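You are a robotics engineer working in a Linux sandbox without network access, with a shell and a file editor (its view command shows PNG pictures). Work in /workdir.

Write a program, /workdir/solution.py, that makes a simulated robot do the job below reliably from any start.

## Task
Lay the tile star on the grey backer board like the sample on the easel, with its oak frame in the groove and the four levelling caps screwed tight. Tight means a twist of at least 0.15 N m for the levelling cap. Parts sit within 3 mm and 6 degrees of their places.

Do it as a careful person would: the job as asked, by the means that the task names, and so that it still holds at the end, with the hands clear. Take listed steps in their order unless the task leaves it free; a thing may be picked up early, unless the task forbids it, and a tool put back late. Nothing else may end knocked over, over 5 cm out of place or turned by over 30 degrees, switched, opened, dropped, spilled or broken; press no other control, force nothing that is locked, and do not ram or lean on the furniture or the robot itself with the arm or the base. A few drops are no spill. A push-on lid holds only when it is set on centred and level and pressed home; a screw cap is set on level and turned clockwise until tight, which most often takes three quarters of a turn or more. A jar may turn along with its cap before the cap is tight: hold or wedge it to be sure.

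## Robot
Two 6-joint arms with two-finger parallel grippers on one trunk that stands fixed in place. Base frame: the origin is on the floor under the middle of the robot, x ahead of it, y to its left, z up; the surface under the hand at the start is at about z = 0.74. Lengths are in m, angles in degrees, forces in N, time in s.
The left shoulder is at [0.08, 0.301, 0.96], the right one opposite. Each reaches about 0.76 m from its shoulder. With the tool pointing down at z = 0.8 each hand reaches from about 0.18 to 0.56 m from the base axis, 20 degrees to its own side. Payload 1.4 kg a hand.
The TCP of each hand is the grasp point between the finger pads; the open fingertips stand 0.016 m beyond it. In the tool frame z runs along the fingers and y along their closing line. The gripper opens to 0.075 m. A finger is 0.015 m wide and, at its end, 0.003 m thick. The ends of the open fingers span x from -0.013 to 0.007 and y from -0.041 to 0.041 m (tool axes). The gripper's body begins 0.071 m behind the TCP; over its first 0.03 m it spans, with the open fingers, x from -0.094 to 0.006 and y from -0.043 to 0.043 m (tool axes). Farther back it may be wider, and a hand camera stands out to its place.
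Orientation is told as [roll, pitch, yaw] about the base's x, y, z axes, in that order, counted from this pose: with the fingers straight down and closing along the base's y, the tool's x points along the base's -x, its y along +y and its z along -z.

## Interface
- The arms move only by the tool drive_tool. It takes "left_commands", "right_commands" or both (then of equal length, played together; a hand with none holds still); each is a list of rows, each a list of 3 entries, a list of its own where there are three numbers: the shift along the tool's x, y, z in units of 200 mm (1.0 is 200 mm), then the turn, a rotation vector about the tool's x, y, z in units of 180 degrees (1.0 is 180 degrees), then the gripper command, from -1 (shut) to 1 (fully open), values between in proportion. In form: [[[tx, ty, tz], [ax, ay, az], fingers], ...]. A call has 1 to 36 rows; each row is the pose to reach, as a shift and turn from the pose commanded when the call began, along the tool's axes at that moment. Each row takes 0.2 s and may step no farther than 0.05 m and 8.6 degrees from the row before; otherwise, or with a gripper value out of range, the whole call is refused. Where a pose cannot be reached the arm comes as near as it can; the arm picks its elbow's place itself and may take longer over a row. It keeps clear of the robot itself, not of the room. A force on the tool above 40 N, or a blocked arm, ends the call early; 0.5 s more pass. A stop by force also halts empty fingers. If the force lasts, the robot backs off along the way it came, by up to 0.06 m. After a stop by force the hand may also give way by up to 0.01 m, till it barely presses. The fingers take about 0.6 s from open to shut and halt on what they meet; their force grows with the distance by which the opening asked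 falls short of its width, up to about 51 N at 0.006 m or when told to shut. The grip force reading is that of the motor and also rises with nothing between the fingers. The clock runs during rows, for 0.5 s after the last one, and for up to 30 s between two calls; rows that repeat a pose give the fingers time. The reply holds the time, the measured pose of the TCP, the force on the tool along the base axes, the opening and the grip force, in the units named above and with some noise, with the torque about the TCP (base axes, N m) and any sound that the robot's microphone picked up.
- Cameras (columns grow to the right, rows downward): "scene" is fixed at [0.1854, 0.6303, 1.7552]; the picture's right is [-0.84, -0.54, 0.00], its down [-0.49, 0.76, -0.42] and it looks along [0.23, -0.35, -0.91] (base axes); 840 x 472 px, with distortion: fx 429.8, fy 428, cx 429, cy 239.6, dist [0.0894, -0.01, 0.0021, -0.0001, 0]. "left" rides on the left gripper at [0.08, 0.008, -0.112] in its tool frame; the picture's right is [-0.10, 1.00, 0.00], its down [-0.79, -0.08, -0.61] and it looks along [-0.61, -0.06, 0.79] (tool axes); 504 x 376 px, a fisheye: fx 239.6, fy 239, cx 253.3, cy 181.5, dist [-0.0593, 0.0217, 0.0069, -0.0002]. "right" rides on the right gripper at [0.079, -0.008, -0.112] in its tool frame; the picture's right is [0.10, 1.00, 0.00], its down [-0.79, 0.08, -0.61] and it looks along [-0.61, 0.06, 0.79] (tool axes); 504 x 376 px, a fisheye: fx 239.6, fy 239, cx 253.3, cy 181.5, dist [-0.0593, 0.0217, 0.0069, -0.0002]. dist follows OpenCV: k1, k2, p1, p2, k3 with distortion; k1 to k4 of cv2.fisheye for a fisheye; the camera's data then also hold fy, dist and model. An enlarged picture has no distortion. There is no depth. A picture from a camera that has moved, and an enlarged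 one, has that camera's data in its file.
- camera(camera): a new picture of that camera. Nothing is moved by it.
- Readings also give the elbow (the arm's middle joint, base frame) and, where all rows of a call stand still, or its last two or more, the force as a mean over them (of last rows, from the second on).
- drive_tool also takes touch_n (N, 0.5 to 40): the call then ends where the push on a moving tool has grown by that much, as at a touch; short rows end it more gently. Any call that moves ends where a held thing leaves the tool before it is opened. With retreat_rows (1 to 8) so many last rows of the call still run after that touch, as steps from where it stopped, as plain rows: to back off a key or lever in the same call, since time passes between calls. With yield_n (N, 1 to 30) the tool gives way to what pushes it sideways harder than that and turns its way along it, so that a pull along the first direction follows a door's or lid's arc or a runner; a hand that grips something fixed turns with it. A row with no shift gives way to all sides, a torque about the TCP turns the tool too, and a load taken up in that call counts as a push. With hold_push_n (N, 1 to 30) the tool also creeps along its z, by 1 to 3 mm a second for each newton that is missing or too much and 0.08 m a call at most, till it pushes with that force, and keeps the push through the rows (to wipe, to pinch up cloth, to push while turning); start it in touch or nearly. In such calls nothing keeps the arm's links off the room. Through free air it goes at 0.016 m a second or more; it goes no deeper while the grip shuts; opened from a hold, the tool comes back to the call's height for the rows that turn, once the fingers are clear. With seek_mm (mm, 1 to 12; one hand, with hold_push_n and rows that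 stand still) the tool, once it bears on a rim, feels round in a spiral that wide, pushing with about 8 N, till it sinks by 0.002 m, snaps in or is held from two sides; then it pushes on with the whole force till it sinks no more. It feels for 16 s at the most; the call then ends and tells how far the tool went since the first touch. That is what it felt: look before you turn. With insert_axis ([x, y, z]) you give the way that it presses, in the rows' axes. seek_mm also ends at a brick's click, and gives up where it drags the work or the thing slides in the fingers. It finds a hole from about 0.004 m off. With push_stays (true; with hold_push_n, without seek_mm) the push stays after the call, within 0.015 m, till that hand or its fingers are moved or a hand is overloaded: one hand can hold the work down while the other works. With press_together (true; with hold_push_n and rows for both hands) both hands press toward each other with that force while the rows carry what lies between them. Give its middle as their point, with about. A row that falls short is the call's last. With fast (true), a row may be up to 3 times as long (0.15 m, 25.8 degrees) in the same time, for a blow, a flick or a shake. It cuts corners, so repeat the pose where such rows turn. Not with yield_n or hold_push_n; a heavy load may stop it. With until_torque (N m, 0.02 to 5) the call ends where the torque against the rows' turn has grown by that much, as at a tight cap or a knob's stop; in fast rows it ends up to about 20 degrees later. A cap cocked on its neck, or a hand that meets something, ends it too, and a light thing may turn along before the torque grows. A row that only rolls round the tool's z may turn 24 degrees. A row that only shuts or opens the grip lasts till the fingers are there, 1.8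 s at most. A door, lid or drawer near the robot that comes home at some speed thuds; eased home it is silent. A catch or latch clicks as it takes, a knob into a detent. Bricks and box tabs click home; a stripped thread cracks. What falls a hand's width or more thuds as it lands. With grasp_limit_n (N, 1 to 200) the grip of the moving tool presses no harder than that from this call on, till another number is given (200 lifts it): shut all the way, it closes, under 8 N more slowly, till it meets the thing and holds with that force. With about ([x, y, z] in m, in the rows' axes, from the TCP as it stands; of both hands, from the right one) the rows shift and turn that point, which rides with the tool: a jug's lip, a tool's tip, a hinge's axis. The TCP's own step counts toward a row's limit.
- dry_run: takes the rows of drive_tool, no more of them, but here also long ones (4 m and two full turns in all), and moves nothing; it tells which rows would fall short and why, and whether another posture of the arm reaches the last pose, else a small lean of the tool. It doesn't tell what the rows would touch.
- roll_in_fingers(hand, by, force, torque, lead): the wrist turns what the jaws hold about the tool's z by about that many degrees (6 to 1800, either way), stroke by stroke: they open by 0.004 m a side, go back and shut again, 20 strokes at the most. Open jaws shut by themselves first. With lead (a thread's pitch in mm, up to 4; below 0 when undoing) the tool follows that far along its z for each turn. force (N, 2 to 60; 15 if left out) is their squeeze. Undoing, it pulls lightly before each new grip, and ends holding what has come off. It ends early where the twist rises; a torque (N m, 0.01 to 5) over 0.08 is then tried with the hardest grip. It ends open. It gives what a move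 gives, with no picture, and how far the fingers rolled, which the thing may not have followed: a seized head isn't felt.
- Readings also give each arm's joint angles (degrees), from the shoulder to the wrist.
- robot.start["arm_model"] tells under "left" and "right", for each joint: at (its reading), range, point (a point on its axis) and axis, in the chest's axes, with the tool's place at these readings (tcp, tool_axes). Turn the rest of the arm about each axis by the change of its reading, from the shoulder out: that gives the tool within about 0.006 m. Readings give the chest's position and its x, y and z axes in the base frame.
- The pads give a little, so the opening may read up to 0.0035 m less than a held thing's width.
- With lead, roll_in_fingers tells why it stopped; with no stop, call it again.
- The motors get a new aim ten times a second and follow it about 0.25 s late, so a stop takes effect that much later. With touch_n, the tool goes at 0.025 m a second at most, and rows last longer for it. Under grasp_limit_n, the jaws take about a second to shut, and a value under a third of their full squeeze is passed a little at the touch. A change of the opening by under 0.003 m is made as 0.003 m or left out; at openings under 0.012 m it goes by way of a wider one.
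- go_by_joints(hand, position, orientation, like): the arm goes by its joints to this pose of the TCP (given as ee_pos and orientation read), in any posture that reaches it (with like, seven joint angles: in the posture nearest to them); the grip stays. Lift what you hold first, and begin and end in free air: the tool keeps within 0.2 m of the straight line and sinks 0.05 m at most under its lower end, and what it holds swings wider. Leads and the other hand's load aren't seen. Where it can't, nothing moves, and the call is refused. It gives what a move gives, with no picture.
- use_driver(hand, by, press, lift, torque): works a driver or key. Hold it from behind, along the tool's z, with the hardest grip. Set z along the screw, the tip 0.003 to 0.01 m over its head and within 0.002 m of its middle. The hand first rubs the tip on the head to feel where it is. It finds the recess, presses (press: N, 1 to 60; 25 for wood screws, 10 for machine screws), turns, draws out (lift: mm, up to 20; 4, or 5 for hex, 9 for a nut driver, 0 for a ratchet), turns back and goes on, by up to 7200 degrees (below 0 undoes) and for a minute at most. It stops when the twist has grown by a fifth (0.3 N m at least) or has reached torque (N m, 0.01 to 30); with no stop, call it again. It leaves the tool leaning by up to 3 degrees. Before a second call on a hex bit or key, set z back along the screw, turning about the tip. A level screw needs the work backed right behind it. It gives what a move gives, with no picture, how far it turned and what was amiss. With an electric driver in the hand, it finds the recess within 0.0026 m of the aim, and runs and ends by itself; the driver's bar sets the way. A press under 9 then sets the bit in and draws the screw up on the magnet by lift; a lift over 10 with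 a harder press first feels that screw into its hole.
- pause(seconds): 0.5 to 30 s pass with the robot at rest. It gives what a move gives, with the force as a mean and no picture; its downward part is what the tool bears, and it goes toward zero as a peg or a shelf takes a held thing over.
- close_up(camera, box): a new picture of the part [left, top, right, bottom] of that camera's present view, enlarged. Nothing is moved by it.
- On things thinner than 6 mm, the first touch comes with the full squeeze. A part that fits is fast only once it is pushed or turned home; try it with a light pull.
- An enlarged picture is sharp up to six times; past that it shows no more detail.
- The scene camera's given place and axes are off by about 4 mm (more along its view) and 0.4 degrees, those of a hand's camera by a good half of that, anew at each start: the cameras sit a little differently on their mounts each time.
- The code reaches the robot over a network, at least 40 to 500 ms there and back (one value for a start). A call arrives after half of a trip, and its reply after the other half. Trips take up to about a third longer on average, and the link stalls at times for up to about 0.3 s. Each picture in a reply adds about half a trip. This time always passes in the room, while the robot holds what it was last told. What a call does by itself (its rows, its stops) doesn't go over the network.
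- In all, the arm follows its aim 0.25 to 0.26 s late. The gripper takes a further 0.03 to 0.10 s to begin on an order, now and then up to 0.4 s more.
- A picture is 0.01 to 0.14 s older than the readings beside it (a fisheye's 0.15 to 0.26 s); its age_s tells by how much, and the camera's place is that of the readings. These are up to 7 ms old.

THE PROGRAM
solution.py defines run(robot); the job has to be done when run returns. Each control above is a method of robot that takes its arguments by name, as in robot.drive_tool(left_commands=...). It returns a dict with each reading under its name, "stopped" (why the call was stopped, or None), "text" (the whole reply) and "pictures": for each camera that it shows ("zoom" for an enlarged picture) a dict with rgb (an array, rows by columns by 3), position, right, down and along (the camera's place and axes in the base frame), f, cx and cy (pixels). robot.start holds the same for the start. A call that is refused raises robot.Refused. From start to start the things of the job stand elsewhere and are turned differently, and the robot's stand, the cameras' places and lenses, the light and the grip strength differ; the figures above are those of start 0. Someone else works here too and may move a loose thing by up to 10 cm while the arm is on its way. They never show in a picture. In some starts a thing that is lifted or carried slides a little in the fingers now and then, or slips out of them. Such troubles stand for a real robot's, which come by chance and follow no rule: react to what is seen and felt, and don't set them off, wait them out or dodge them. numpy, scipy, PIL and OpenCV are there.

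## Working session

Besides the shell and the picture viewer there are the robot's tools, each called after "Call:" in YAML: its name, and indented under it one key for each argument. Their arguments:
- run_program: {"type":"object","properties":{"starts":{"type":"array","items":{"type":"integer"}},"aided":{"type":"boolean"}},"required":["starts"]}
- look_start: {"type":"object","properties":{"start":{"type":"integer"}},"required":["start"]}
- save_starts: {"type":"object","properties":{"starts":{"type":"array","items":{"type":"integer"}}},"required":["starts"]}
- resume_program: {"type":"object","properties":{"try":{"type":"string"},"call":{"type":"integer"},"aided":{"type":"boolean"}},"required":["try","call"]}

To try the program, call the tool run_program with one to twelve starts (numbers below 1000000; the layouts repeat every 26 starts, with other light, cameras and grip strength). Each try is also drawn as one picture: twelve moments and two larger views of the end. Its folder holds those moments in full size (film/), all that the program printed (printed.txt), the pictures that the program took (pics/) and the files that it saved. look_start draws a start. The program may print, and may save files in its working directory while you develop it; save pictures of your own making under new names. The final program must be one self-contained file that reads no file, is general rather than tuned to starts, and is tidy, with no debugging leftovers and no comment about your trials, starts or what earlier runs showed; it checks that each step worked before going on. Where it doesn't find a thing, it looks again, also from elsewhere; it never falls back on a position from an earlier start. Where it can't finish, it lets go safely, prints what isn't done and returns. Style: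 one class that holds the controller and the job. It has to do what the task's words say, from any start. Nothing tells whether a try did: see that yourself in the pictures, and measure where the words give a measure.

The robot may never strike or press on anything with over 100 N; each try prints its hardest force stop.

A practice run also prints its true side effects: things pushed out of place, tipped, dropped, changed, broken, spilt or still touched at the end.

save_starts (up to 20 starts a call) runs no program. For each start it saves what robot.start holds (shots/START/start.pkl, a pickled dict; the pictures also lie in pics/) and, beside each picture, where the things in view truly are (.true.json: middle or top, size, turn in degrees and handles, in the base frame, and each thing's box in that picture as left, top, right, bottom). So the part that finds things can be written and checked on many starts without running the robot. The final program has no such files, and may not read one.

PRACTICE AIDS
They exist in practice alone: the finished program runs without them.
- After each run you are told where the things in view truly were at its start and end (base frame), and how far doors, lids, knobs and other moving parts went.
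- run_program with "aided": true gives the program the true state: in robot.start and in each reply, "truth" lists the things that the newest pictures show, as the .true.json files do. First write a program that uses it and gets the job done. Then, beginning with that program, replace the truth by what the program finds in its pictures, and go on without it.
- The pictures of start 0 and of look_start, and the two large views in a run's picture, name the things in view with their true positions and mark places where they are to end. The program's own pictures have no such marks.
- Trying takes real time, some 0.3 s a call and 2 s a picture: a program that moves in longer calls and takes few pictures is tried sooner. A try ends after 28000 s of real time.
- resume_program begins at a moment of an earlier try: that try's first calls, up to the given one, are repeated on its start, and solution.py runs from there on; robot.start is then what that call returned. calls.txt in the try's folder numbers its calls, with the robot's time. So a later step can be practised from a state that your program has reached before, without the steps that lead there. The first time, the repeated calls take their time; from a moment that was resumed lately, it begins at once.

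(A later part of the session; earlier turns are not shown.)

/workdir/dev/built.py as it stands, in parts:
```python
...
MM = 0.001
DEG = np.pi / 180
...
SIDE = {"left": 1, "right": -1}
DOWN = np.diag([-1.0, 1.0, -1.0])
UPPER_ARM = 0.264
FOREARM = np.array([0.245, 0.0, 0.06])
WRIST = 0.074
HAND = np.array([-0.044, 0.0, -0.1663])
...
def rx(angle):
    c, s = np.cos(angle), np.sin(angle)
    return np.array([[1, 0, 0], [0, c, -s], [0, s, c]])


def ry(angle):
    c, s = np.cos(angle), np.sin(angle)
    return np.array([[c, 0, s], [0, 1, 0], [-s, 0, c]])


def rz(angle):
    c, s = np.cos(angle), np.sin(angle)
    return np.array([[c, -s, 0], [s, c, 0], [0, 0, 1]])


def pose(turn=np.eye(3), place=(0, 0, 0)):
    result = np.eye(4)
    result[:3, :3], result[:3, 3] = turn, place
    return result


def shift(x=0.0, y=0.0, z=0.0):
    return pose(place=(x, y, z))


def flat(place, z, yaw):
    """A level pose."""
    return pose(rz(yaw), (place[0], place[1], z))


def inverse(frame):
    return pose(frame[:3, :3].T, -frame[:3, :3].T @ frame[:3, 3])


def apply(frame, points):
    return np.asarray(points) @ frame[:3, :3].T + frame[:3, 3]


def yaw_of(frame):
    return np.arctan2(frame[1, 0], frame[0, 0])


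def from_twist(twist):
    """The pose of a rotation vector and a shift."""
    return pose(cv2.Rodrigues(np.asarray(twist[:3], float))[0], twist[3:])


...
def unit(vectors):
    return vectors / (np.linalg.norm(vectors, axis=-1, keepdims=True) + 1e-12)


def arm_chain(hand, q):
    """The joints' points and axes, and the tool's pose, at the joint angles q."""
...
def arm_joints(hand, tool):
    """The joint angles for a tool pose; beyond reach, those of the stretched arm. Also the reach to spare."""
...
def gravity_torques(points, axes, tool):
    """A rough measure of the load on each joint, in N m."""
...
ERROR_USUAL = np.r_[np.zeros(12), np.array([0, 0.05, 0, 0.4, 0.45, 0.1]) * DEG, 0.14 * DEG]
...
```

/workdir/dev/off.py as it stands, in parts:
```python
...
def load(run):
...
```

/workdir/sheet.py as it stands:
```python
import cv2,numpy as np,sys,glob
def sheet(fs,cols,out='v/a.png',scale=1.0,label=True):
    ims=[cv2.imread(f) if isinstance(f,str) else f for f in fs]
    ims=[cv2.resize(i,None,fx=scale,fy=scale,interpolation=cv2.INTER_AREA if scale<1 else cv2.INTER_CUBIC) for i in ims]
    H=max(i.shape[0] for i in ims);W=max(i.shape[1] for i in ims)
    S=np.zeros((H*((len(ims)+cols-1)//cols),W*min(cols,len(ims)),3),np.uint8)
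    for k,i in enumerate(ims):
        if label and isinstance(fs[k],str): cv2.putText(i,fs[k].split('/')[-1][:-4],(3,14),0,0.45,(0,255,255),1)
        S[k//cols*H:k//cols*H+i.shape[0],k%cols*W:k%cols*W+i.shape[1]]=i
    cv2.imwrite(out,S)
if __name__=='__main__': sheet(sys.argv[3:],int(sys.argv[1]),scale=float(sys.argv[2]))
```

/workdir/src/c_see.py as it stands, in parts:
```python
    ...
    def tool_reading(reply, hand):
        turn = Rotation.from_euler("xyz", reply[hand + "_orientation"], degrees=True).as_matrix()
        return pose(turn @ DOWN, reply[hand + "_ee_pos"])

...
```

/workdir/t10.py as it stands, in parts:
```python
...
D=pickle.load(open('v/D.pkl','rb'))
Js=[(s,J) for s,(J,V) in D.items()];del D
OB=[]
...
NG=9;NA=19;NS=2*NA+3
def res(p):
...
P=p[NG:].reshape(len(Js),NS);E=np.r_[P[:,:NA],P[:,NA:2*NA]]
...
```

```bash
cd /workdir && cat src/d_move.py dev/e6.py dev/wrap.py dev/off.py
```

```text
    # ---- Moving ----

    def take_reply(self, reply):
        for hand, arm in self.arms.items():
            self.note_joints(hand, arm_joints(hand, self.tool_reading(reply, hand))[0])
            arm.opening = reply[hand + "_opening"]
        return reply

    def motor_joints(self, hand, tool):
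        """The joint readings at which the tool truly has this pose, apart from the base joint's play."""
        q = arm_joints(hand, tool)[0]
        return q - self.joint_errors(hand, q - self.arms[hand].error[OFFSET], 0.0)

    def resync(self, hand):
        """Make the commanded pose, from which all rows count, a known one again."""
        arm = self.arms[hand]
        aim = arm_chain(hand, arm.q)[2]
        angles = Rotation.from_matrix(aim[:3, :3] @ DOWN).as_euler("xyz", degrees=True)
        self.take_reply(self.robot.go_by_joints(hand=hand, position=aim[:3, 3].tolist(), orientation=angles.tolist()))
        arm.aim, arm.in_sync = aim, True

    def send(self, hand, aims, grips=None, **options):
        """Play commanded poses as rows. Gives the last reply."""
        arm = self.arms[hand]
        rows, last = [], arm.aim
        for aim, grip in zip(aims, grips or [arm.grip] * len(aims)):
            step = to_twist(inverse(last) @ aim)
            count = int(max(np.linalg.norm(step[3:]) / 0.048, np.linalg.norm(step[:3]) / (8.3 * DEG))) + 1
            rows += [(last @ from_twist(step * k / count), grip) for k in range(1, count + 1)]
            last = aim
        for first in range(0, len(rows), 36):
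            chunk = rows[first:first + 36]
            twists = [to_twist(inverse(arm.aim) @ aim) for aim, _ in chunk]
            commands = [[(twist[3:] / 0.2).tolist(), (twist[:3] / np.pi).tolist(), float(grip)]
                        for twist, (_, grip) in zip(twists, chunk)]
            reply = self.take_reply(self.robot.drive_tool(**{hand + "_commands": commands}, **options))
            arm.aim, arm.grip = chunk[-1]
            if reply["stopped"] or "out of reach" in reply["text"]:
                arm.aim, arm.in_sync = arm_chain(hand, arm.q)[2], False
                break
        return reply

    def follow(self, hand, path, grips=None, **options):
        """Lead the joints along a path, each commanded ahead by as much as friction and play hold it back."""
        arm = self.arms[hand]
        slack = arm.error[PLAY] * np.eye(6)[0]
        trend = arm.play * np.eye(6)[0]
        last, aims = arm.q - slack * trend, []
        moved = np.zeros(6)
        for q in path:
            trend = np.clip(trend + (q - last) / (0.03 * DEG), -1, 1)
            moved = np.clip(moved + (q - last) / (0.3 * arm.friction), -1, 1)
            aims.append(arm_chain(hand, q + slack * trend + arm.friction * moved)[2])
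            last = q
        reply = self.send(hand, aims + aims[-1:], grips and grips + grips[-1:], **options)
        return reply

    def swing(self, hand, goals, grip=None):
        """Move by the joints through true tool poses, easing in and out."""
        arm = self.arms[hand]
        if not arm.in_sync:
            self.resync(hand)
        path, last = [], arm.q
        for goal in goals:
            q = self.motor_joints(hand, goal)
            step = to_twist(inverse(arm_chain(hand, last)[2]) @ arm_chain(hand, q)[2])
            count = int(max(np.linalg.norm(step[3:]) / 0.03, np.abs(q - last).max() / (6 * DEG))) + 2
            shares = np.arange(1, count + 1) / count
            path += [last + (q - last) * share for share in shares - np.sin(2 * np.pi * shares) / 9]
            last = q
        return self.follow(hand, path, grip is not None and [grip] * len(path) or None)

    def slide(self, hand, goals, pace=8 * MM, **options):
        """Move on straight lines through true tool poses, by the pace in each row."""
        path, last = [], self.true_tool(hand)
        for goal in goals:
            step = to_twist(inverse(last) @ goal)
            count = int(max(np.linalg.norm(step[3:]), 0.1 * np.linalg.norm(step[:3])) / pace) + 1
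            path += [self.motor_joints(hand, last @ from_twist(step * k / count)) for k in range(1, count + 1)]
            last = goal
        return self.follow(hand, path, **options)

    def set_fingers(self, hand, opening, **options):
        arm = self.arms[hand]
        return self.send(hand, [arm.aim] * 2, [2 * opening / OPEN - 1] * 2, **options)

    def bearing(self, hand, place):
        """The direction in which an arm reaches for a place."""
        return np.arctan2(place[1] - 0.3 * SIDE[hand], place[0] - 0.06)

    @staticmethod
    def tool_pose(place, yaw, lean=0.0, roll=0.0):
        """A tool that points down, its fingertips leaning ahead along the yaw and rolled about that line."""
        return pose(rz(yaw) @ rx(roll) @ ry(-lean) @ DOWN, place)

    def ease(self, hand, tool):
        """How far a pose stays from the arm's limits, in metres of reach; below zero it is out of reach."""
        q, spare = arm_joints(hand, tool)
        q = q - self.arms[hand].error[OFFSET]
        return min(spare - 4 * MM, 0.2 * np.minimum(q - JOINT_LOW, JOINT_HIGH - q).min())

    def stance(self, hand, place, distance, spin=0.0, lean=0.0, roll=0.0):
        """A tool pose that points at a place from a distance, leaning more where reach calls for it."""
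        for more in np.arange(0, 45, 5) * DEG:
            tool = self.tool_pose(place, self.bearing(hand, place) + spin * SIDE[hand], lean + more,
                                  roll * SIDE[hand]) @ shift(z=-distance)
            if self.ease(hand, tool) > 5 * MM:
                return tool
        return None

    def polar(self, hand, bearing, radius, z, lean=0.0):
        """A tool pose given from an arm's base, with the bearing counted outward."""
        yaw = bearing * SIDE[hand]
        return self.tool_pose([0.06 + radius * np.cos(yaw), 0.3 * SIDE[hand] + radius * np.sin(yaw), z], yaw, lean)
def main(rb):
    J=TileStar(rb);table=0.74
    for h in SIDE: J.resync(h)
    for h in SIDE:
        def sw(T):
            assert J.ease(h,T)>0,T
            J.swing(h,[T]);a=J.arms[h];rb.note(h=h,goal=J.motor_joints(h,T),aim=a.aim,q=a.q)
        sw(J.polar(h,-30*DEG,0.46,0.95,8*DEG))
        v=J.look(h);f=J.spot_board(v,table);rb.note(tag='board0')
        if J.board is None: J.board=pose(rz(yaw_of(f.pose)),[*f.pose[:2,3],table+BED_HEIGHT])
        J.add_sighting(v,f,True);J.calibrate(5);o=[f.score]
        for d,spin,lean,roll in [(0.15,35,15,0),(0.10,60,10,-15),(0.13,5,30,15),(0.16,-25,5,10),(0.10,-55,15,0),(0.09,0,10,-15)]:
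            T=J.stance(h,J.board[:3,3]-rz(J.bearing(h,J.board[:3,3]))[:,0]*0.03,d,spin*DEG,lean*DEG,roll*DEG)
            if T is None: continue
            sw(T);v=J.look(h);f=J.fit(v,EDGES['board'],J.board,[2*DEG]*3+[8*MM]*3,reach=10*MM);rb.note(tag='board')
            if f.score<0.7: o.append(-f.score);f=J.spot_board(v,J.table)
            o.append(f.score)
            if f.score>0.7: J.add_sighting(v,f,True);J.calibrate()
        J.look(h,[170,100,336,266]);rb.note(tag='finger')
        sw(J.tool_pose(J.board[:3,3]+[-0.03,0.08*SIDE[h],0.2],-18*DEG*SIDE[h],55*DEG));J.look(h);rb.note(tag='easel')
        for a in [(-25,0.31,0.97,-2),(-18,0.48,0.93,22),(10,0.48,0.93,22),(38,0.48,0.93,22),(25,0.31,0.97,-2)]:
            sw(J.polar(h,a[0]*DEG,a[1],a[2],a[3]*DEG));J.look(h);rb.note(tag='survey')
        if min(o)<.75 or max(s.miss for s in J.sightings)>2: print(h,np.array(o),np.array([s.miss for s in J.sightings if s.hand==h]).round(1))
    print((J.board[:3,3]*1e3).round(1),round(yaw_of(J.board)/DEG,2))


# ======== dev wrapper ========
import pickle, time, traceback
class Log:
    def __init__(s,robot): s.r=robot;s.L=[];s.Refused=robot.Refused;s.start=robot.start;s.add('start',{},robot.start)
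    def add(s,n,k,r):
        d={a:b for a,b in r.items() if a not in('pictures',)}
        d['pictures']={c:{a:b for a,b in p.items() if a!='rgb'} for c,p in r.get('pictures',{}).items()}
        s.L.append((n,k,d))
    def __getattr__(s,n):
        def f(**k):
            r=getattr(s.r,n)(**k);s.add(n,k,r);return r
        return f
    def note(s,**k): s.L.append(('note',k,{}))
    def ncalls(s): return sum(n not in('note','start') for n,_,_ in s.L)
    def save(s): pickle.dump(s.L,open('log.pkl','wb'))
np.set_printoptions(precision=2,suppress=True,linewidth=200)
def run(robot):
    rb=Log(robot)
    try: main(rb)
    finally: rb.save()
# offline helpers: build the class from src and feed it logged pictures
import sys,glob,os,pickle,json,time
sys.path.insert(0,'/workdir')
from sheet import sheet
_src=''.join(open(f).read() for f in sorted(glob.glob('/workdir/src/[a-y]_*.py')))
open('/workdir/dev/built.py','w').write(_src)
from dev.built import *
np.set_printoptions(precision=4,suppress=True,linewidth=200)
def load(run):
    run=(glob.glob(f'/workdir/runs/{run}') or sorted(glob.glob(f'/workdir/runs/{run}*')))[0]
    L=pickle.load(open(run+'/log.pkl','rb'))
    fs=[f for f in sorted(glob.glob(run+'/pics/*.png'),key=lambda f:int(f.split('/')[-1].split('_')[0])) if '/000_' not in f]
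    k=0
    for n,a,r in L[1:]:
        for c,p in r.get('pictures',{}).items():
            p['file']=fs[k];k+=1
    return L
class Fake:
    def __init__(s,L): s.start=L[0][2];s.next=None
    def close_up(s,**k):
        p=dict(s.next);p['rgb']=cv2.imread(p['file'])[:,:,::-1].copy();return {'pictures':{'zoom':p}}
def views(run):
    L=load(run);rb=Fake(L);J=TileStar(rb);V=[]
    for n,a,r in L[1:]:
        for h in SIDE:
            if h+'_ee_pos' in r: J.note_joints(h,arm_joints(h,J.tool_reading(r,h))[0]);J.arms[h].opening=r[h+'_opening']
        if n=='close_up' and a['camera'] in SIDE:
            rb.next=r['pictures']['zoom'];v=J.look(a['camera']);v.file=rb.next['file'];V.append(v)
    return J,V
def truth(s):
    T={}
    for f in glob.glob(f'/workdir/shots/{s%26}/pics/*.true.json'):
        for t in json.load(open(f))['things']: T[tuple(t['centre'])]=t
    return [({'b':'blue','g':'green','o':'strip','l':'cap'}[t['name'][0]],np.array(t['centre']),t['yaw']) for t in T.values()]
def draw(J,v,items,mask=True):
    im=np.clip(v.rgb*1.15,0,255).astype(np.uint8)[:,:,::-1].copy()
    if mask: im[cv2.morphologyEx(v.free,cv2.MORPH_GRADIENT,np.ones((2,2),np.uint8))>0]=(255,128,0)
    for E,T,txt in items:
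        X=apply(inverse(J.camera_of(v))@T,E[:,0]);u=J.project(v,X)
        for p in u[X[:,2]>.02]: cv2.circle(im,tuple(np.round(np.clip(p,-999,999)*8).astype(int).tolist()),8,(0,255,255),-1,cv2.LINE_AA,3)
        cv2.putText(im,txt,tuple(np.clip(u.mean(0),5,470).astype(int).tolist()),0,0.5,(255,0,255),1)
    return im
def tagged(run):
    J,V=views(run);L=load(run);tags=[a['tag'] for n,a,r in L if n=='note' and 'tag' in a]
    for v,t in zip(V,tags): v.tag=t
    return J,V
def recal(J,V):
    for v in V:
        if v.tag=='board0':
            f=J.spot_board(v,0.74)
            if J.board is None: J.board=pose(rz(yaw_of(f.pose)),[*f.pose[:2,3],0.756])
            J.add_sighting(v,f);J.calibrate(5)
        if v.tag=='board':
            f=J.fit(v,EDGES['board'],J.board,[2*DEG]*3+[8*MM]*3,reach=10*MM)
            if f.score>0.7: J.add_sighting(v,f);J.calibrate()
        if v.tag=='finger': J.fit_fingers(v)
        if v.tag=='easel' and J.easel is None: J.easel=J.spot_easel(v).pose
def dataset():
    D=pickle.load(open('/workdir/v/D.pkl','rb'))
    for J,V in D.values():
        for v in V: v.rgb=v.rgb.astype(np.float32)
    return D
```

```bash
cd /workdir && cat t9.py t10.py; ls runs/011_start7 runs/011_start7/pics | head -60; cat shots/0/pics/000_scene.true.json | head -c 1500
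```

```text
from dev.off import *
D={}
for s in (7,9,11,12,16,18,20,23):
    J,V=tagged(f'011_start{s}');recal(J,V);J.robot=None;t0=time.time()
    for v in V:
        if v.tag=='survey': J.survey_view(v)
    J.calibrate(5)
    T=truth(s);E=[];false=[]
    for p in J.parts:
        d=[np.linalg.norm(t[1][:2]-p.pose[:2,3])+(t[0]!=p.kind) for t in T];k=int(np.argmin(d))
        if d[k]<0.025: E.append((p.pose[:2,3]-T[k][1][:2])/MM)
        else: false.append((p.kind,p.pose[:2,3].round(3).tolist(),round(p.quality,2)))
    ms={k:np.round(np.median([x.miss for x in J.sightings if (x.part.kind if x.part else 'board')==k]),1) for k in['board',*SIZE]}
    print(s,len(J.parts),len(E),false,'err',np.mean(E,0).round(1),np.std(E,0).round(1),(J.board[:3,3]/MM).round(1),round(yaw_of(J.board)/DEG,2),*ms.values(),'minq',round(min(p.quality for p in J.parts),1),round(time.time()-t0))
    for v in V: v.rgb=v.rgb.astype(np.float16)
    D[s]=J,V
pickle.dump(D,open('v/D.pkl','wb'))
for h in SIDE: print(np.array([J.arms[h].error[[1,2,13,14,15,16,17,18]]/DEG for J,V in D.values()]).round(2))
from dev.off import *
from scipy.optimize import least_squares
from scipy.sparse import lil_matrix
D=pickle.load(open('v/D.pkl','rb'))
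Js=[(s,J) for s,(J,V) in D.items()];del D
OB=[]
for n,(s,J) in enumerate(Js):
    T=truth(s)
    for x in J.sightings:
        if x.miss>3: continue
        due=None
        if x.part:
            p=x.part;d=[np.linalg.norm(t[1][:2]-p.pose[:2,3])+(t[0]!=p.kind) for t in T];k=int(np.argmin(d))
            if d[k]>0.03 or p.kind in('cap',): continue
            y=T[k][2]*DEG;y+=np.round((yaw_of(p.pose)-y)/(np.pi/2))*np.pi/2;due=flat(T[k][1],0.74,y)
            W=np.linalg.cholesky(np.linalg.inv(np.linalg.inv(x.whiten.T@x.whiten)/4+np.diag(np.r_[0,0,.3*DEG,.3*MM,.3*MM,0]**2))).T
        else: W=x.whiten
        OB.append((n,list(SIDE).index(x.hand),x,due,W,{'blue':1,'green':1,'strip':2}[x.part.kind] if x.part else 0))
NG=9;NA=19;NS=2*NA+3
def res(p):
    g=p[:NG];r=[]
    for n,h,x,due,W,k in OB:
        J=Js[n][1];e=p[NG+n*NS+h*NA:][:NA];b=p[NG+n*NS+2*NA:][:3]
        q=x.q+e[:6]+(e[12:18]+np.r_[0,g[4:9]])*x.load;q[0]-=e[18]*x.play
        S=x.seen.copy();S[:3,3]*=1+g[k]
        seen=arm_chain(x.hand,q)[2]@from_twist(e[6:12])@J.arms[x.hand].mount@S
        d=inverse(seen)@(due if due is not None else flat(b,0.756+g[3],b[2]))
        r.append(W@np.r_[cv2.Rodrigues(d[:3,:3])[0].ravel(),d[:3,3]])
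    for n,(s,J) in enumerate(Js):
        for h,a in enumerate(J.arms.values()):
            u=a.usual.copy();u[12:18]=0;sp=a.spread.copy();sp[12:18]=np.array([.01,.05,.05,.15,.15,.1])*DEG
            r.append((p[NG+n*NS+h*NA:][:NA]-u)/sp)
    return np.concatenate(r)
p0=np.zeros(NG+len(Js)*NS)
for n,(s,J) in enumerate(Js):
    p0[NG+n*NS:][:NS]=np.r_[np.concatenate([a.error for a in J.arms.values()]),J.board[:2,3],yaw_of(J.board)]
Sp=lil_matrix((len(res(p0)),len(p0)))
for i,(n,h,*_) in enumerate(OB): Sp[6*i:6*i+6,:NG]=1;Sp[6*i:6*i+6,NG+n*NS+h*NA:NG+n*NS+h*NA+NA]=1;Sp[6*i:6*i+6,NG+n*NS+2*NA:NG+n*NS+NS]=1
for n in range(len(Js)):
    for j in range(2*NA): Sp[6*len(OB)+n*2*NA+j,NG+n*NS+j]=1
from scipy.optimize._numdiff import approx_derivative,group_columns
Sp=Sp.tocsr();grp=group_columns(Sp);p=p0
for it in range(5):
    r=res(p);A=approx_derivative(res,p,method='2-point',abs_step=1e-6,sparsity=(Sp,grp)).toarray();w=1/(1+(r/3)**2);w[6*len(OB):]=1
    H=A.T*w@A+np.eye(len(p));p=p-np.linalg.solve(H,A.T@(w*r))
print('rms',np.sqrt(np.mean(r[:6*len(OB)]**2)),[np.sqrt(np.mean(r[:6*len(OB)].reshape(-1,6)[[o[5]==k for o in OB]]**2)).round(2) for k in range(3)])
print('scale %',p[:3]*100,'bed mm',p[3]*1e3,'sag',p[4:9]/DEG, 'sd',np.sqrt(np.diag(np.linalg.inv(H))[:9])*np.r_[[100]*3,1e3,[1/DEG]*5])
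P=p[NG:].reshape(len(Js),NS);E=np.r_[P[:,:NA],P[:,NA:2*NA]]
print((E[:,[0,1,2,3,4,5,13,14,15,16,18]]/DEG).round(2));print((P[:,-3:]/[MM,MM,DEG]).round(1).T)
runs/011_start7:
calls.txt
film
film.png
log.pkl
pics
printed.txt
solution.py

runs/011_start7/pics:
000_left.json
000_left.png
000_right.json
000_right.png
000_scene.json
000_scene.png
005_zoom.json
005_zoom.png
007_zoom.json
007_zoom.png
011_zoom.json
011_zoom.png
014_zoom.json
014_zoom.png
017_zoom.json
017_zoom.png
021_zoom.json
021_zoom.png
024_zoom.json
024_zoom.png
025_zoom.json
025_zoom.png
028_zoom.json
028_zoom.png
030_zoom.json
030_zoom.png
033_zoom.json
033_zoom.png
036_zoom.json
036_zoom.png
038_zoom.json
038_zoom.png
041_zoom.json
041_zoom.png
043_zoom.json
043_zoom.png
046_zoom.json
046_zoom.png
048_zoom.json
048_zoom.png
051_zoom.json
051_zoom.png
053_zoom.json
053_zoom.png
056_zoom.json
056_zoom.png
058_zoom.json
058_zoom.png
059_zoom.json
059_zoom.png
{"time_s": 0.0, "things": [{"name": "blue and white tile", "centre": [0.385, 0.247, 0.745], "size": [0.056, 0.056, 0.01], "yaw": -25.0, "tilt": 0, "foot_top_z": [0.74, 0.75], "box": [434, 245, 446, 254]}, {"name": "green and white tile", "centre": [0.394, -0.223, 0.745], "size": [0.056, 0.056, 0.01], "yaw": 17.0, "tilt": 0, "foot_top_z": [0.74, 0.75], "box": [517, 118, 540, 138]}, {"name": "oak frame strip", "centre": [0.665, 0.238, 0.752], "size": [0.191, 0.012, 0.024], "yaw": -162.0, "tilt": 0, "foot_top_z": [0.74, 0.764], "box": [326, 186, 395, 210]}, {"name": "blue and white tile", "centre": [0.559, 0.539, 0.745], "size": [0.056, 0.056, 0.01], "yaw": 28.0, "tilt": 0, "foot_top_z": [0.74, 0.75], "box": [307, 298, 335, 324]}, {"name": "green and white tile", "centre": [0.281, -0.283, 0.745], "size": [0.056, 0.056, 0.01], "yaw": 102.0, "tilt": 0, "foot_top_z":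 [0.74, 0.75], "box": [561, 119, 585, 141]}, {"name": "oak frame strip", "centre": [0.637, -0.077, 0.752], "size": [0.191, 0.012, 0.024], "yaw": -100.0, "tilt": 0, "foot_top_z": [0.74, 0.764], "box": [407, 102, 455, 148]}, {"name": "blue and white tile", "centre": [0.455, 0.399, 0.745], "size": [0.056, 0.056, 0.01], "yaw": -100.0, "tilt": 0, "foot_top_z": [0.74, 0.75], "box": [374, 271, 406, 302]}, {"name": "green and white tile", "centre": [0.39, -0.137, 0.745], "size": [0.056, 0.056, 0.01], "yaw": 161.0, "tilt": 0, "foot_top_z": [0.74, 0.75], "box": [502, 138, 529, 161]}, {"name": "oak frame strip", "centre": [0.637, 
```

View /workdir/start0/pics/000_scene.png

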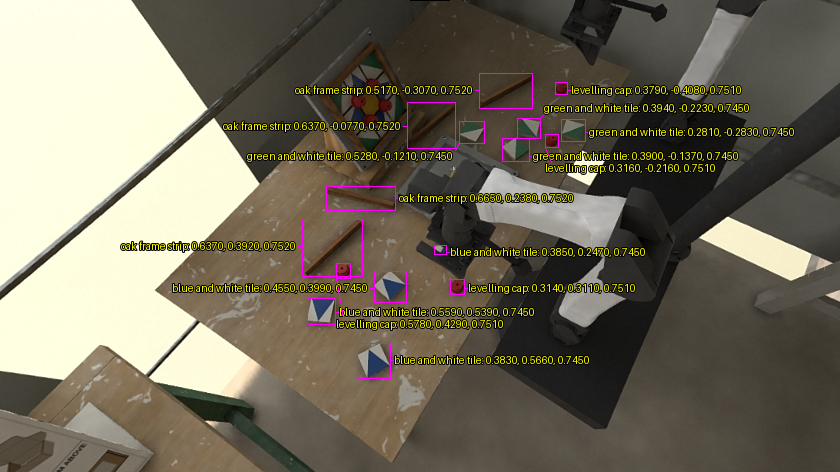

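```bash
cd /workdir && cat >> t10.py <<'EOF'
r=res(p)[:6*len(OB)].reshape(-1,6)
for n,(s,J) in enumerate(Js):
    print(s,[ [np.sqrt(np.mean(r[[o[0]==n and o[1]==h and o[5]==k for o in OB]]**2)).round(1) for k in range(3)] for h in range(2)])
pickle.dump((p,OB,[s for s,J in Js],[[a.mount for a in J.arms.values()] for s,J in Js]),open('v/G.pkl','wb'))
n=0
g=p[:NG]
for m,h,x,due,W,k in OB:
    if m!=n: continue
    J=Js[n][1];e=p[NG+n*NS+h*NA:][:NA];b=p[NG+n*NS+2*NA:][:3]
    q=x.q+e[:6]+(e[12:18]+np.r_[0,g[4:9]])*x.load;q[0]-=e[18]*x.play
    S=x.seen.copy();S[:3,3]*=1+g[k]
    C=arm_chain(x.hand,q)[2]@from_twist(e[6:12])@J.arms[x.hand].mount
    seen=C@S;D=due if due is not None else flat(b,0.756+g[3],b[2])
    ray=unit(D[:3,3]-C[:3,3]);d=seen[:3,3]-D[:3,3]
    print(h,k,(x.q/DEG).round(0),(D[:2,3]*1e3).round(0),(d*1e3).round(1),'along',round(d@ray*1e3,1),'perp',((d-ray*(d@ray))*1e3).round(1),'yaw',round((yaw_of(seen)-yaw_of(D))/DEG,1))
EOF
OMP_NUM_THREADS=1 timeout 550 python3 t10.py 2>&1 | sed 's/np.float64//g' | cut -c1-200
```

```text
rms 3.322320556232397 [(1.86), (4.0), (3.89)]
scale % [-0.7422  0.694   0.7946] bed mm 3.4721981640965933 sag [ 0.0457 -0.3267  1.3083  0.6143  8.6409] sd [0.0454 0.0635 0.0825 0.1496 0.0131 0.0315 0.0516 0.1138 2.2263]
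[[ 0.21 -0.3   0.89  1.23 -0.03  0.19  0.02 -0.02  0.01  0.06  0.12]
 [-0.38  1.4  -0.57  3.7   1.24 -2.56 -0.04 -0.05  0.05 -0.1   0.11]
 [-0.05 -1.48  2.29 -0.2   0.45  2.26  0.03 -0.03 -0.15  0.16  0.17]
 [ 0.61 -0.63  0.76  2.32 -0.36 -0.5   0.03  0.03  0.19 -0.04  0.12]
 [ 0.94  2.4  -1.38  3.73 -1.33 -5.48 -0.07 -0.01  0.14 -0.1   0.13]
 [ 0.61  1.45 -0.57  2.13 -0.68  0.91 -0.06  0.02 -0.   -0.08  0.16]
 [ 0.22 -2.09  2.68 -0.75 -1.35 -3.7   0.08 -0.05 -0.06  0.05  0.11]
 [ 1.1   0.56  0.13  1.86 -1.09  1.3  -0.02  0.02  0.2  -0.    0.14]
 [ 0.07 -0.89  1.34  0.45 -0.49 -1.79  0.02 -0.   -0.11  0.04  0.12]
 [-0.71  2.78 -2.01  5.52  0.01  1.56 -0.08 -0.03  0.07 -0.04  0.11]
 [-0.34 -1.    1.61  0.01  1.    1.12  0.01  0.02 -0.21  0.07  0.15]
 [ 0.72  0.69  0.24  2.09 -1.6   0.59 -0.05 -0.01  0.09 -0.1   0.08]
 [-0.53  0.4   0.37  2.05  0.8   1.55 -0.01 -0.03 -0.09 -0.02  0.07]
 [ 0.64 -4.63  4.46 -3.1  -1.55 -2.84  0.14  0.06 -0.11  0.15  0.14]
 [ 0.82  0.16  0.16  1.52 -2.43 -0.33 -0.02  0.03  0.11 -0.07  0.1 ]
 [ 0.26 -1.32  1.64 -0.06 -0.77 -1.64  0.02  0.05 -0.11  0.02  0.17]]
[[513.9 507.8 564.1 460.6 512.1 465.3 463.  463.9]
 [-39.9   9.5 -39.6 -37.3  10.5 -43.   10.3 -89.6]
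 [ -0.   -0.2   0.    0.2   0.    0.1   0.    0. ]]
7 [[(1.8), (3.7), (1.8)], [(1.1), (1.0), (3.4)]]
9 [[(2.5), (5.4), (5.0)], [(2.8), (7.3), (4.8)]]
11 [[(1.6), (1.3), (1.4)], [(1.4), (1.1), (1.8)]]
12 [[(1.2), (3.8), (2.1)], [(2.0), (3.3), (4.5)]]
16 [[(2.5), (7.1), (6.0)], [(2.1), (4.4), (4.2)]]
18 [[(2.5), (4.1), (3.0)], [(2.6), (3.9), (2.9)]]
20 [[(1.4), (1.3), (1.1)], [(1.6), (2.0), (3.1)]]
23 [[(1.9), (4.3), (5.5)], [(1.0), (0.9), (3.7)]]
0 0 [-30.  51.  37.  84.   0.  -0.] [514. -40.] [-1.3  0.7  0.4] along -1.1 perp [-0.9  0.2 -0.5] yaw -0.2
0 0 [-36.  48.  49.  71.   7.  21.] [514. -40.] [-0.2 -0.4  0.5] along -0.3 perp [ 0.  -0.5  0.2] yaw 0.0
0 0 [-33.  46.  71.  45.  -0.  58.] [514. -40.] [ 0.2 -0.7  0.2] along 0.1 perp [ 0.2 -0.7  0.2] yaw 0.1
0 0 [-41.  40.  80.  36.  11.  31.] [514. -40.] [-0.  -0.8  0.4] along -0.1 perp [ 0.1 -0.9  0.3] yaw 0.1
0 0 [-41.  41.  78.  38.  11.  29.] [514. -40.] [-0.3 -0.5  0. ] along -0.1 perp [-0.2 -0.6 -0. ] yaw 0.1
0 0 [-32.  58.  47.  64. -17. -58.] [514. -40.] [-0.6 -0.7 -0.4] along 0.7 perp [-0.6 -0.2  0.1] yaw 0.0
0 0 [-29.  59.  48.  58. -17.  -4.] [514. -40.] [-0.7 -0.1  0.3] along -0.4 perp [-0.5 -0.3 -0. ] yaw -0.0
1 0 [30. 52. 35. 85.  0. -0.] [514. -40.] [-0.  -0.5 -0.4] along 0.2 perp [-0.1 -0.5 -0.2] yaw -0.0
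1 0 [ 33.  41.  66.  62.  -9. -35.] [514. -40.] [1.1 0.2 0.6] along 0.2 perp [1.  0.2 0.8] yaw -0.1
1 0 [ 25.  35.  88.  38.   1. -55.] [514. -40.] [ 0.4  0.4 -0.7] along 0.8 perp [-0.2  0.3 -0.1] yaw -0.1
1 0 [ 42.  26. 101.  26. -21.  -6.] [514. -40.] [-0.   0.1 -0.2] along 0.2 perp [-0.1  0.1 -0.1] yaw -0.1
1 0 [36. 52. 44. 75. -7. 20.] [514. -40.] [0.5 0.4 0.2] along 0.2 perp [0.5 0.4 0.3] yaw -0.0
1 0 [27. 49. 62. 60. 13. 58.] [514. -40.] [ 0.5  1.1 -0.2] along 0.9 perp [0.4 0.5 0.5] yaw 0.0
1 0 [22. 56. 54. 62. 17.  7.] [514. -40.] [ 0.5  0.9 -0.5] along 1.1 perp [0.1 0.4 0.3] yaw -0.0
0 1 [-25.  20.  84.  78.  -0.   0.] [366. 274.] [ 1.  -1.6 -1.7] along 1.6 perp [ 0.7 -1.9 -0.2] yaw 0.3
0 1 [-25.  20.  84.  78.  -0.   0.] [350. -82.] [-0.3 -3.9  2.3] along 0.7 perp [-0.4 -3.5  2.9] yaw -0.1
0 0 [-18.  37.  67.  53.  -1.  -0.] [514. -40.] [ 0.   1.6 -1. ] along -0.3 perp [ 0.1  1.4 -1.2] yaw 0.1
0 2 [-18.  37.  67.  53.  -1.  -0.] [621. 246.] [ 1.4  2.4 -1.1] along 2.1 perp [0.1 2.1 0.5] yaw 0.3
0 2 [-18.  37.  67.  53.  -1.  -0.] [753. 233.] [ 0.7  2.4 -0.1] along 0.9 perp [0.1 2.4 0.4] yaw -0.8
0 1 [10. 36. 68. 53. -0.  0.] [455. 455.] [-2.9  4.9  0.1] along 1.0 perp [-3.1  4.6  1. ] yaw -0.1
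0 2 [10. 36. 68. 53. -0.  0.] [621. 246.] [ 0.6  3.6 -2.7] along 1.1 perp [-0.   4.  -1.9] yaw 0.3
0 2 [10. 36. 68. 53. -0.  0.] [753. 233.] [-4.2  3.1  1.6] along -5.0 perp [-0.5  1.6 -1.4] yaw -2.1
0 1 [38. 37. 67. 54. -0. -0.] [455. 455.] [-4.4  4.9 -1.9] along -1.2 perp [-4.   4.6 -2.9] yaw 0.0
0 1 [25. 20. 84. 78. -1.  0.] [366. 274.] [-1.4  2.4 -2.1] along 0.8 perp [-1.6  2.7 -1.4] yaw 0.3
0 1 [25. 20. 84. 78. -1.  0.] [455. 455.] [-1.  4.  0.] along 0.0 perp [-1.   4.   0.1] yaw -0.5
0 2 [25. 20. 84. 78. -1.  0.] [621. 246.] [-3.  -4.7  1.6] along -1.6 perp [-1.8 -5.2  0.5] yaw -0.3
1 0 [25. 20. 84. 78.  1.  1.] [514. -40.] [ 0.  -0.1  0.5] along -0.4 perp [0.2 0.  0.2] yaw 0.1
1 1 [25. 20. 84. 78.  1.  1.] [ 325. -197.] [-0.6  0.3 -0.8] along 0.7 perp [-0.7  0.3 -0.1] yaw 0.5
1 1 [25. 20. 84. 78.  1.  1.] [350. -82.] [-0.1  0.8  0.8] along -0.5 perp [0.  1.  0.4] yaw -0.1
1 1 [25. 20. 84. 78.  1.  1.] [ 397. -346.] [-0.6  1.   1.5] along -1.9 perp [-0.   0.3 -0.1] yaw -0.3
1 1 [25. 20. 84. 78.  1.  1.] [ 471. -228.] [ 0.6 -0.2  0.2] along 0.1 perp [ 0.5 -0.2  0.3] yaw 0.2
1 2 [25. 20. 84. 78.  1.  1.] [ 554. -277.] [  4.2 -18.    0.5] along 5.1 perp [  1.1 -17.2   4.4] yaw 0.4
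1 0 [18. 37. 67. 54.  0.  1.] [514. -40.] [-0.2 -0.4 -0.2] along -0.1 perp [-0.2 -0.4 -0.3] yaw -0.1
1 1 [18. 37. 67. 54.  0.  1.] [ 471. -228.] [-1.4 -0.4  1.1] along -1.3 perp [-1.1 -0.5 -0.2] yaw 0.3
1 1 [18. 37. 67. 54.  0.  1.] [669. -73.] [-1.3  0.3  1.7] along -1.9 perp [-0.   0.9  0.4] yaw -0.6
1 2 [18. 37. 67. 54.  0.  1.] [ 554. -277.] [-3.7 -0.7  3.1] along -4.1 perp [-1.9 -1.8 -0.4] yaw 0.1
1 2 [18. 37. 67. 54.  0.  1.] [ 705. -304.] [ 1.3 -1.5 -0.5] along 1.6 perp [ 0.1 -1.1  0.6] yaw 0.5
1 1 [-10.  36.  67.  54.   1.   1.] [ 583. -488.] [-0.1 -1.7  0.2] along 0.4 perp [-0.3 -1.5  0.5] yaw 0.4
1 2 [-10.  36.  67.  54.   1.   1.] [ 705. -304.] [ 1.5  0.8 -1.5] along 2.2 perp [-0.1  0.4  0. ] yaw 0.9
1 2 [-10.  36.  67.  54.   1.   1.] [ 554. -277.] [-2.9  0.8  1.3] along -2.0 perp [-2.   1.5 -0.5] yaw 0.3
1 1 [-38.  37.  68.  53.   0.   1.] [ 583. -488.] [-0.9 -0.   1. ] along -1.3 perp [-0.   0.1 -0. ] yaw 0.7
1 1 [-25.  20.  84.  79.   1.   2.] [ 471. -228.] [-1.2 -0.2 -0.6] along -0.1 perp [-1.1 -0.2 -0.7] yaw 0.5
1 1 [-25.  20.  84.  79.   1.   2.] [ 325. -197.] [-2.1  0.4 -1.6] along 1.3 perp [-2.3 -0.2 -0.5] yaw 0.5
1 1 [-25.  20.  84.  79.   1.   2.] [ 397. -346.] [-1.1  0.1 -0.6] along 0.1 perp [-1.2  0.1 -0.4] yaw -0.0
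1 1 [-25.  20.  84.  79.   1.   2.] [ 583. -488.] [ 1.3 -0.7  0.1] along 0.9 perp [ 0.7 -0.5  0.8] yaw 0.9
1 2 [-25.  20.  84.  79.   1.   2.] [ 554. -277.] [-3.7 12.2 -0.6] along 1.5 perp [-4.7 11.7  0.6] yaw 0.3
```

```bash
cd /workdir && cat > t11.py <<'EOF'
from dev.off import *
from scipy.optimize import least_squares
p,OB,SS,MO=pickle.load(open('v/G.pkl','rb'))
NG=9;NA=19;NS=41
PT={0:np.array([(x,y,0) for x in(-.07,.07) for y in(-.07,.07)]),1:np.array([(x,y,.01) for x in(-.028,.028) for y in(-.028,.028)])}
def chain(hand,q,e):
    T=shift(0.06,0.3*SIDE[hand],0.96)@from_twist(np.r_[e[19:21],0,e[21:24]])@pose(rz(q[0]))@shift(0.02)@pose(ry(q[1]))@shift(z=UPPER_ARM+e[24])@pose(ry(q[2]-np.pi/2))@shift(*(FOREARM+[e[25],0,0]))@pose(ry(q[3]-np.pi/2))@shift(z=-WRIST)@pose(rx(q[4])@rz(q[5]))@shift(*HAND)@pose(DOWN)
    return T
base=np.r_[np.array([2,1.5,1.5,4,3,3])*DEG,[.3*DEG]*3,[.3*MM]*3,np.array([.01,.08,.15,.3,.3,.2])*DEG,.05*DEG]
tiny=1e-6
def go(name,extra,sagw=1):
    out=[];E=[]
    for n,s in enumerate(SS):
        ob=[o for o in OB if o[0]==n and o[5]<2]
        def pix(T,k):
            X=apply(T,PT[k]);return X[:,:2]/X[:,2:]*500
        U=[pix(o[2].seen,o[5]) for o in ob]
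        u0=[np.r_[ERROR_USUAL,np.zeros(len(extra))] for h in range(2)]
        for h in range(2): u0[h][9:12]=p[NG+n*NS+h*NA:][9:12]
        sp=np.r_[base,extra];sp[12:18]*=sagw;N=len(sp)
        def res(x):
            r=[];e2=[u0[h]+x[h*N:h*N+N]*sp for h in range(2)];b=p[NG+n*NS+2*NA:][:3]+x[2*N:2*N+3]*.01
            W=from_twist(x[2*N+4:]*[1e-3*WS,1e-3*WS,1e-2*WS,.01*WS,.01*WS,.003*WS])
            for (m,h,xx,due,_,k),u in zip(ob,U):
                e=e2[h];q=xx.q+e[:6]+e[12:18]*xx.load;q[0]-=e[18]*xx.play
                C=chain(xx.hand,q,e)@from_twist(e[6:12])@MO[n][h]
                D=W@(due if due is not None else flat(b,0.756+x[2*N+3]*.002,b[2]))
                r.append((pix(inverse(C)@D,k)*(1+e[26])+e[27:29]-u).ravel()/0.7)
            return np.r_[np.concatenate(r),x]
        x=np.zeros(2*N+10)
        for it in range(4):
            r=res(x);A=np.array([(res(x+d*1e-4)-r)/1e-4 for d in np.eye(len(x))]).T
            w=1/(1+(r/3)**2) if it>1 else np.ones(len(r));w[-len(x):]=1
            x=x-np.linalg.solve(A.T*w@A,A.T@(w*r))
        r=res(x)[:-len(x)];out.append(np.sqrt(np.mean(r**2))*.7);E.append(x)
    print(name,np.round(out,2),flush=True);return np.array(E),sp,N
WS=tiny
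go('base',[tiny]*10)
go('tilt',[.5*DEG]*2+[tiny]*8)
go('bshift',[tiny]*2+[5*MM]*3+[tiny]*5)
go('links',[tiny]*5+[3*MM]*2+[tiny]*3)
go('focal',[tiny]*7+[.02,3,3])
go('sag',[tiny]*10,5)
WS=1
E,sp,N=go('world',[tiny]*10);print((E[:,2*N+4:]*[.057,.057,.57,10,10,3]).round(2))
EOF
OMP_NUM_THREADS=1 timeout 570 python3 t11.py 2>&1 | cut -c1-200
```

```text
base [4.15 6.58 1.41 3.56 4.58 3.59 2.22 3.32]
tilt [0.83 1.8  0.73 0.95 1.16 1.41 0.69 0.81]
bshift [0.79 1.07 0.86 0.72 1.06 0.98 0.81 1.  ]
links [4.08 6.43 1.34 3.37 4.35 2.72 2.1  3.34]
focal [3.09 6.23 1.3  3.48 4.47 3.32 2.16 3.23]
sag [4.08 6.35 1.41 3.48 4.45 3.54 2.18 3.31]
world [0.81 1.18 0.89 0.68 0.92 1.07 0.84 0.89]
[[ -0.03   0.26   0.56  -9.16  -1.07   1.05]
 [ -0.06   0.24  -0.31 -21.5    0.03  -0.05]
 [ -0.03   0.37  -0.16  -7.21  -1.35  -0.24]
 [  0.08   0.23  -0.35 -14.39   0.26   3.46]
 [  0.01   0.48   0.56 -22.05   0.57   0.78]
 [ -0.13   0.14   1.86  -3.14  -3.61   0.15]
 [ -0.13   0.23  -0.31  -7.65  -3.01   0.98]
 [ -0.03   0.31   0.9  -11.12  -1.73   1.23]]
```

```bash
cd /workdir && python3 - <<'EOF'
s=open('t10.py').read().split("r=res(p)[:6*len(OB)].reshape")[0]
s=s.replace("NS=2*NA+3","NS=2*NA+6").replace("b=p[NG+n*NS+2*NA:][:3]","b=p[NG+n*NS+2*NA:][:6]")
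s=s.replace("(due if due is not None","(flat(b[3:5],0,b[5])@due if due is not None").replace("yaw_of(J.board)]","yaw_of(J.board),0,0,0]")
s=s.replace("(P[:,-3:]/[MM,MM,DEG])","(P[:,-6:]/[MM,MM,DEG,MM,MM,DEG])")
s=s.replace("np.r_[0,g[4:9]]","np.r_[0,g[4:8],0]")
open('t12.py','w').write(s)
EOF
OMP_NUM_THREADS=1 timeout 570 python3 t12.py 2>&1 | sed 's/np.float64//g' | cut -c1-200
```

```text
rms 1.6231409179976104 [(1.4), (0.96), (2.48)]
scale % [-0.5097  0.0368  0.0184] bed mm 1.377866163074926 sag [ 0.0941 -0.0927  0.8056  1.6907  0.    ] sd [ 0.0429  0.061   0.0784  0.1444  0.0131  0.0305  0.0508  0.1099 57.2958]
[[ 0.39 -1.93  1.75  0.72  0.21  0.45  0.02 -0.03 -0.04  0.09  0.13]
 [-0.9  -1.62  1.61  2.61  1.05 -2.1   0.01 -0.01 -0.01 -0.05  0.16]
 [-0.31 -1.74  1.56 -0.43  0.43  2.25 -0.   -0.03 -0.08  0.04  0.18]
 [-0.31 -1.13  0.74  2.01 -0.35 -0.23 -0.01  0.01  0.09 -0.07  0.17]
 [ 1.   -1.47  1.7   2.71 -1.66 -4.62  0.02  0.   -0.08  0.03  0.13]
 [ 2.17 -1.74  1.46  1.36 -0.71  1.38  0.03  0.02  0.    0.01  0.13]
 [-0.27 -1.95  1.57 -0.87 -1.55 -3.63  0.02 -0.01  0.08 -0.03  0.12]
 [ 1.29 -1.5   1.38  1.52 -1.04  2.08  0.01  0.01 -0.03  0.06  0.14]
 [ 0.61 -1.08  0.64  0.15 -0.39 -1.83 -0.02  0.01 -0.02 -0.02  0.13]
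 [-0.47 -0.65  0.93  4.05  0.37  0.54 -0.03  0.01  0.02  0.01  0.14]
 [-0.52 -1.93  1.65 -0.34  0.91  0.96  0.   -0.   -0.1   0.05  0.15]
 [ 0.32 -1.81  1.76  1.5  -1.16  0.25  0.01 -0.01  0.01  0.01  0.13]
 [ 0.34 -1.97  1.96  1.23  1.05  0.81  0.02 -0.03 -0.08  0.    0.14]
 [ 2.37 -1.35  0.4  -2.27 -1.5  -2.84 -0.02  0.03  0.05 -0.05  0.15]
 [ 0.49 -0.98  0.46  1.23 -2.33 -0.3  -0.02  0.02  0.11 -0.02  0.12]
 [ 1.14 -1.46  1.09 -0.28 -0.69 -1.48 -0.02  0.02  0.06 -0.07  0.17]]
[[511.1 496.8 563.  453.5 500.6 466.5 460.5 460.1]
 [-35.    8.2 -42.4 -42.5  15.3 -25.7   6.  -83.5]
 [  0.5  -0.4  -0.3  -0.3   0.5   1.9  -0.4   1. ]
 [ -5.4 -17.5  -2.6 -11.1 -15.6  -0.9  -4.2  -7.4]
 [ -0.8   2.2  -0.4  -0.6   0.3  -2.1  -1.9  -1.6]
 [  0.6  -0.5  -0.2  -0.3   0.6   2.   -0.3   1. ]]
```

```bash
cd /workdir && python3 - <<'EOF'
s=open('t10.py').read().split("r=res(p)[:6*len(OB)].reshape")[0]
s=s.replace("NA=19","NA=22").replace("seen=arm_chain","seen=shift(*e[19:22])@arm_chain")
s=s.replace("np.r_[0,g[4:9]]","np.r_[0,g[4:8],0]")
s=s.replace("r.append((p[NG+n*NS+h*NA:][:NA]-u)/sp)","r.append((p[NG+n*NS+h*NA:][:NA]-np.r_[u,0,0,0])/np.r_[sp,.02,.02,.01])")
s=s.replace("[a.error for a in J.arms.values()]","[np.r_[a.error,0,0,0] for a in J.arms.values()]")
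s=s.replace("if x.miss>3: continue","if x.miss>5: continue")
s=s.replace("print((E[:,[0,1,2,3,4,5,13,14,15,16,18]]/DEG).round(2))","print(np.c_[E[:,[0,1,2,3,4,5,13,14,15,16,18]]/DEG,E[:,19:]/MM,E[:,9:12]/MM].round(2))")
s+='''
for h,hand in enumerate(SIDE):
  for n,(s,J) in enumerate(Js):
    e=P[n,h*NA:h*NA+NA];L=pickle.load(open(f'runs/011_start{s}/log.pkl','rb'));T=J.tool_reading(L[0][2],hand);q=arm_joints(hand,T)[0]
    X=shift(*e[19:22])@arm_chain(hand,q+e[:6]+(e[12:18]+np.r_[0,p[4:8],0])*gravity_torques(*arm_chain(hand,q)))[2]
    print(s,hand,(q/DEG).round(0),((X-T)[:3,3]/MM).round(1))
'''
open('t12.py','w').write(s)
EOF
OMP_NUM_THREADS=1 timeout 570 python3 t12.py 2>&1 | sed 's/np.float64//g' | cut -c1-200
```

```text
rms 1.8105505573647298 [(1.41), (0.84), (2.96)]
scale % [-0.4747 -0.0545 -0.0302] bed mm 1.167205953035459 sag [ 0.1075 -0.1313  0.8512  1.7571  0.    ] sd [ 0.0432  0.0624  0.0787  0.1482  0.0132  0.0312  0.0513  0.1107 57.2958]
[[-0.26 -2.47  1.8   1.02  0.09  0.56  0.03 -0.02 -0.02  0.09  0.13  8.74  1.01 -3.28  0.95 -1.83  2.56]
 [-0.22 -2.3   2.05  2.85  1.2  -2.42  0.02 -0.04 -0.04 -0.02  0.18 16.14 -4.26 -2.9   4.35  1.17 -2.81]
 [-0.21 -2.09  1.49 -0.1   0.36  2.44 -0.   -0.02 -0.02  0.03  0.17  1.78  1.95 -2.91 -0.02 -1.56 -1.6 ]
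 [ 0.06 -1.55  0.92  2.2  -0.32 -0.33 -0.01  0.01  0.12 -0.08  0.18  9.89  0.01 -2.27 -2.09  0.37  4.71]
 [ 0.32 -2.31  1.66  3.28 -1.85 -4.52  0.03  0.   -0.04  0.02  0.12 19.61  0.03 -5.51  2.39 -3.01 -1.88]
 [ 0.09 -2.02  1.56  1.59 -0.9   1.52  0.03  0.02 -0.06  0.    0.13 11.8   1.31 -1.58 -0.02 -0.3   0.41]
 [ 0.13 -2.39  1.88 -0.74 -1.47 -3.78  0.02 -0.02  0.09 -0.01  0.13  3.19  0.77 -1.87  1.79  0.05 -2.4 ]
 [ 0.21 -1.62  1.5   1.62 -1.17  2.2  -0.    0.01 -0.06  0.06  0.14 12.9   1.69 -0.97 -1.26 -3.6   0.66]
 [ 0.08 -0.89  0.79  0.04 -0.36 -1.9  -0.04  0.02 -0.04 -0.04  0.13  2.05 -0.58  1.07 -3.87  0.34  5.05]
 [-0.21 -1.15  1.38  4.1   0.19  0.77 -0.03  0.01  0.04  0.05  0.16 20.68  1.14 -2.   -0.19  0.98  0.4 ]
 [-0.06 -2.17  1.8  -0.26  0.99  0.74 -0.    0.01 -0.08  0.01  0.14  4.28 -1.63 -1.4   0.29  0.16  1.37]
 [ 0.53 -2.49  2.02  1.76 -1.19  0.32  0.02 -0.02  0.04  0.03  0.14 13.17  1.77 -3.44  3.74  0.57 -4.38]
 [-0.18 -2.59  2.06  1.54  1.19  0.7   0.03 -0.02 -0.07  0.01  0.13 13.18 -1.99 -3.49  1.34  0.71 -1.21]
 [ 0.46 -1.15  0.56 -2.41 -1.47 -2.91 -0.04  0.04  0.01 -0.06  0.15 -9.9  -0.47  1.3   1.07  0.41  0.  ]
 [ 0.68 -1.27  0.75  1.29 -2.4  -0.19 -0.02  0.01  0.1  -0.    0.13  6.14  3.39 -1.11  2.08 -0.09  1.1 ]
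 [ 0.23 -1.51  1.25 -0.3  -0.66 -1.58 -0.03  0.03  0.05 -0.08  0.16  2.1  -0.19 -0.14  1.93 -1.06 -2.61]]
[[515.7 515.7 565.1 465.4 516.1 465.7 465.5 465.5]
 [-39.5  10.3 -39.7 -39.5   9.7 -39.5  10.2 -89.8]
 [ -0.   -0.    0.   -0.   -0.1  -0.   -0.1  -0. ]]
7 left [-28.  11.  84.  86.  -0.  28.] [-0.3  4.3  0.6]
9 left [-19.  17.  87.  75.  -0.  19.] [0.6 5.4 1.4]
11 left [-14.  11.  88.  81.  -0.  14.] [-1.6  1.   0.5]
12 left [-25.   5.  93.  82.  -0.  25.] [-0.6  4.4  2.3]
16 left [-16.  13.  93.  74.   0.  16.] [1.  4.8 0.1]
18 left [-23.   3.  91.  87.  -0.  23.] [0.3 2.6 1.2]
20 left [-11.   6. 101.  73.   0.  11.] [0.5 0.5 0.4]
23 left [-29.  11.  95.  74.   0.  28.] [2.4 3.1 1.6]
7 right [ 34.  20.  83.  76.  -0. -33.] [ 1.5 -0.3  2. ]
9 right [-26.   5.  96.  79.  -1.  26.] [2.1 9.4 1.4]
11 right [-20.   6. 102.  72.  -1.  19.] [1.  1.8 0.2]
12 right [-23.   6. 102.  72.  -1.  23.] [0.7 5.6 0.8]
16 right [-24.   6. 102.  72.  -1.  23.] [ 2.8  5.  -0.2]
18 right [-24.   5. 102.  72.  -1.  23.] [-1.7 -4.   3.1]
20 right [-16.   6. 101.  73.  -0.  16.] [-0.7  1.4  3.1]
23 right [-30.   5. 102.  72.  -1.  29.] [-0.1  1.4  1.6]
```

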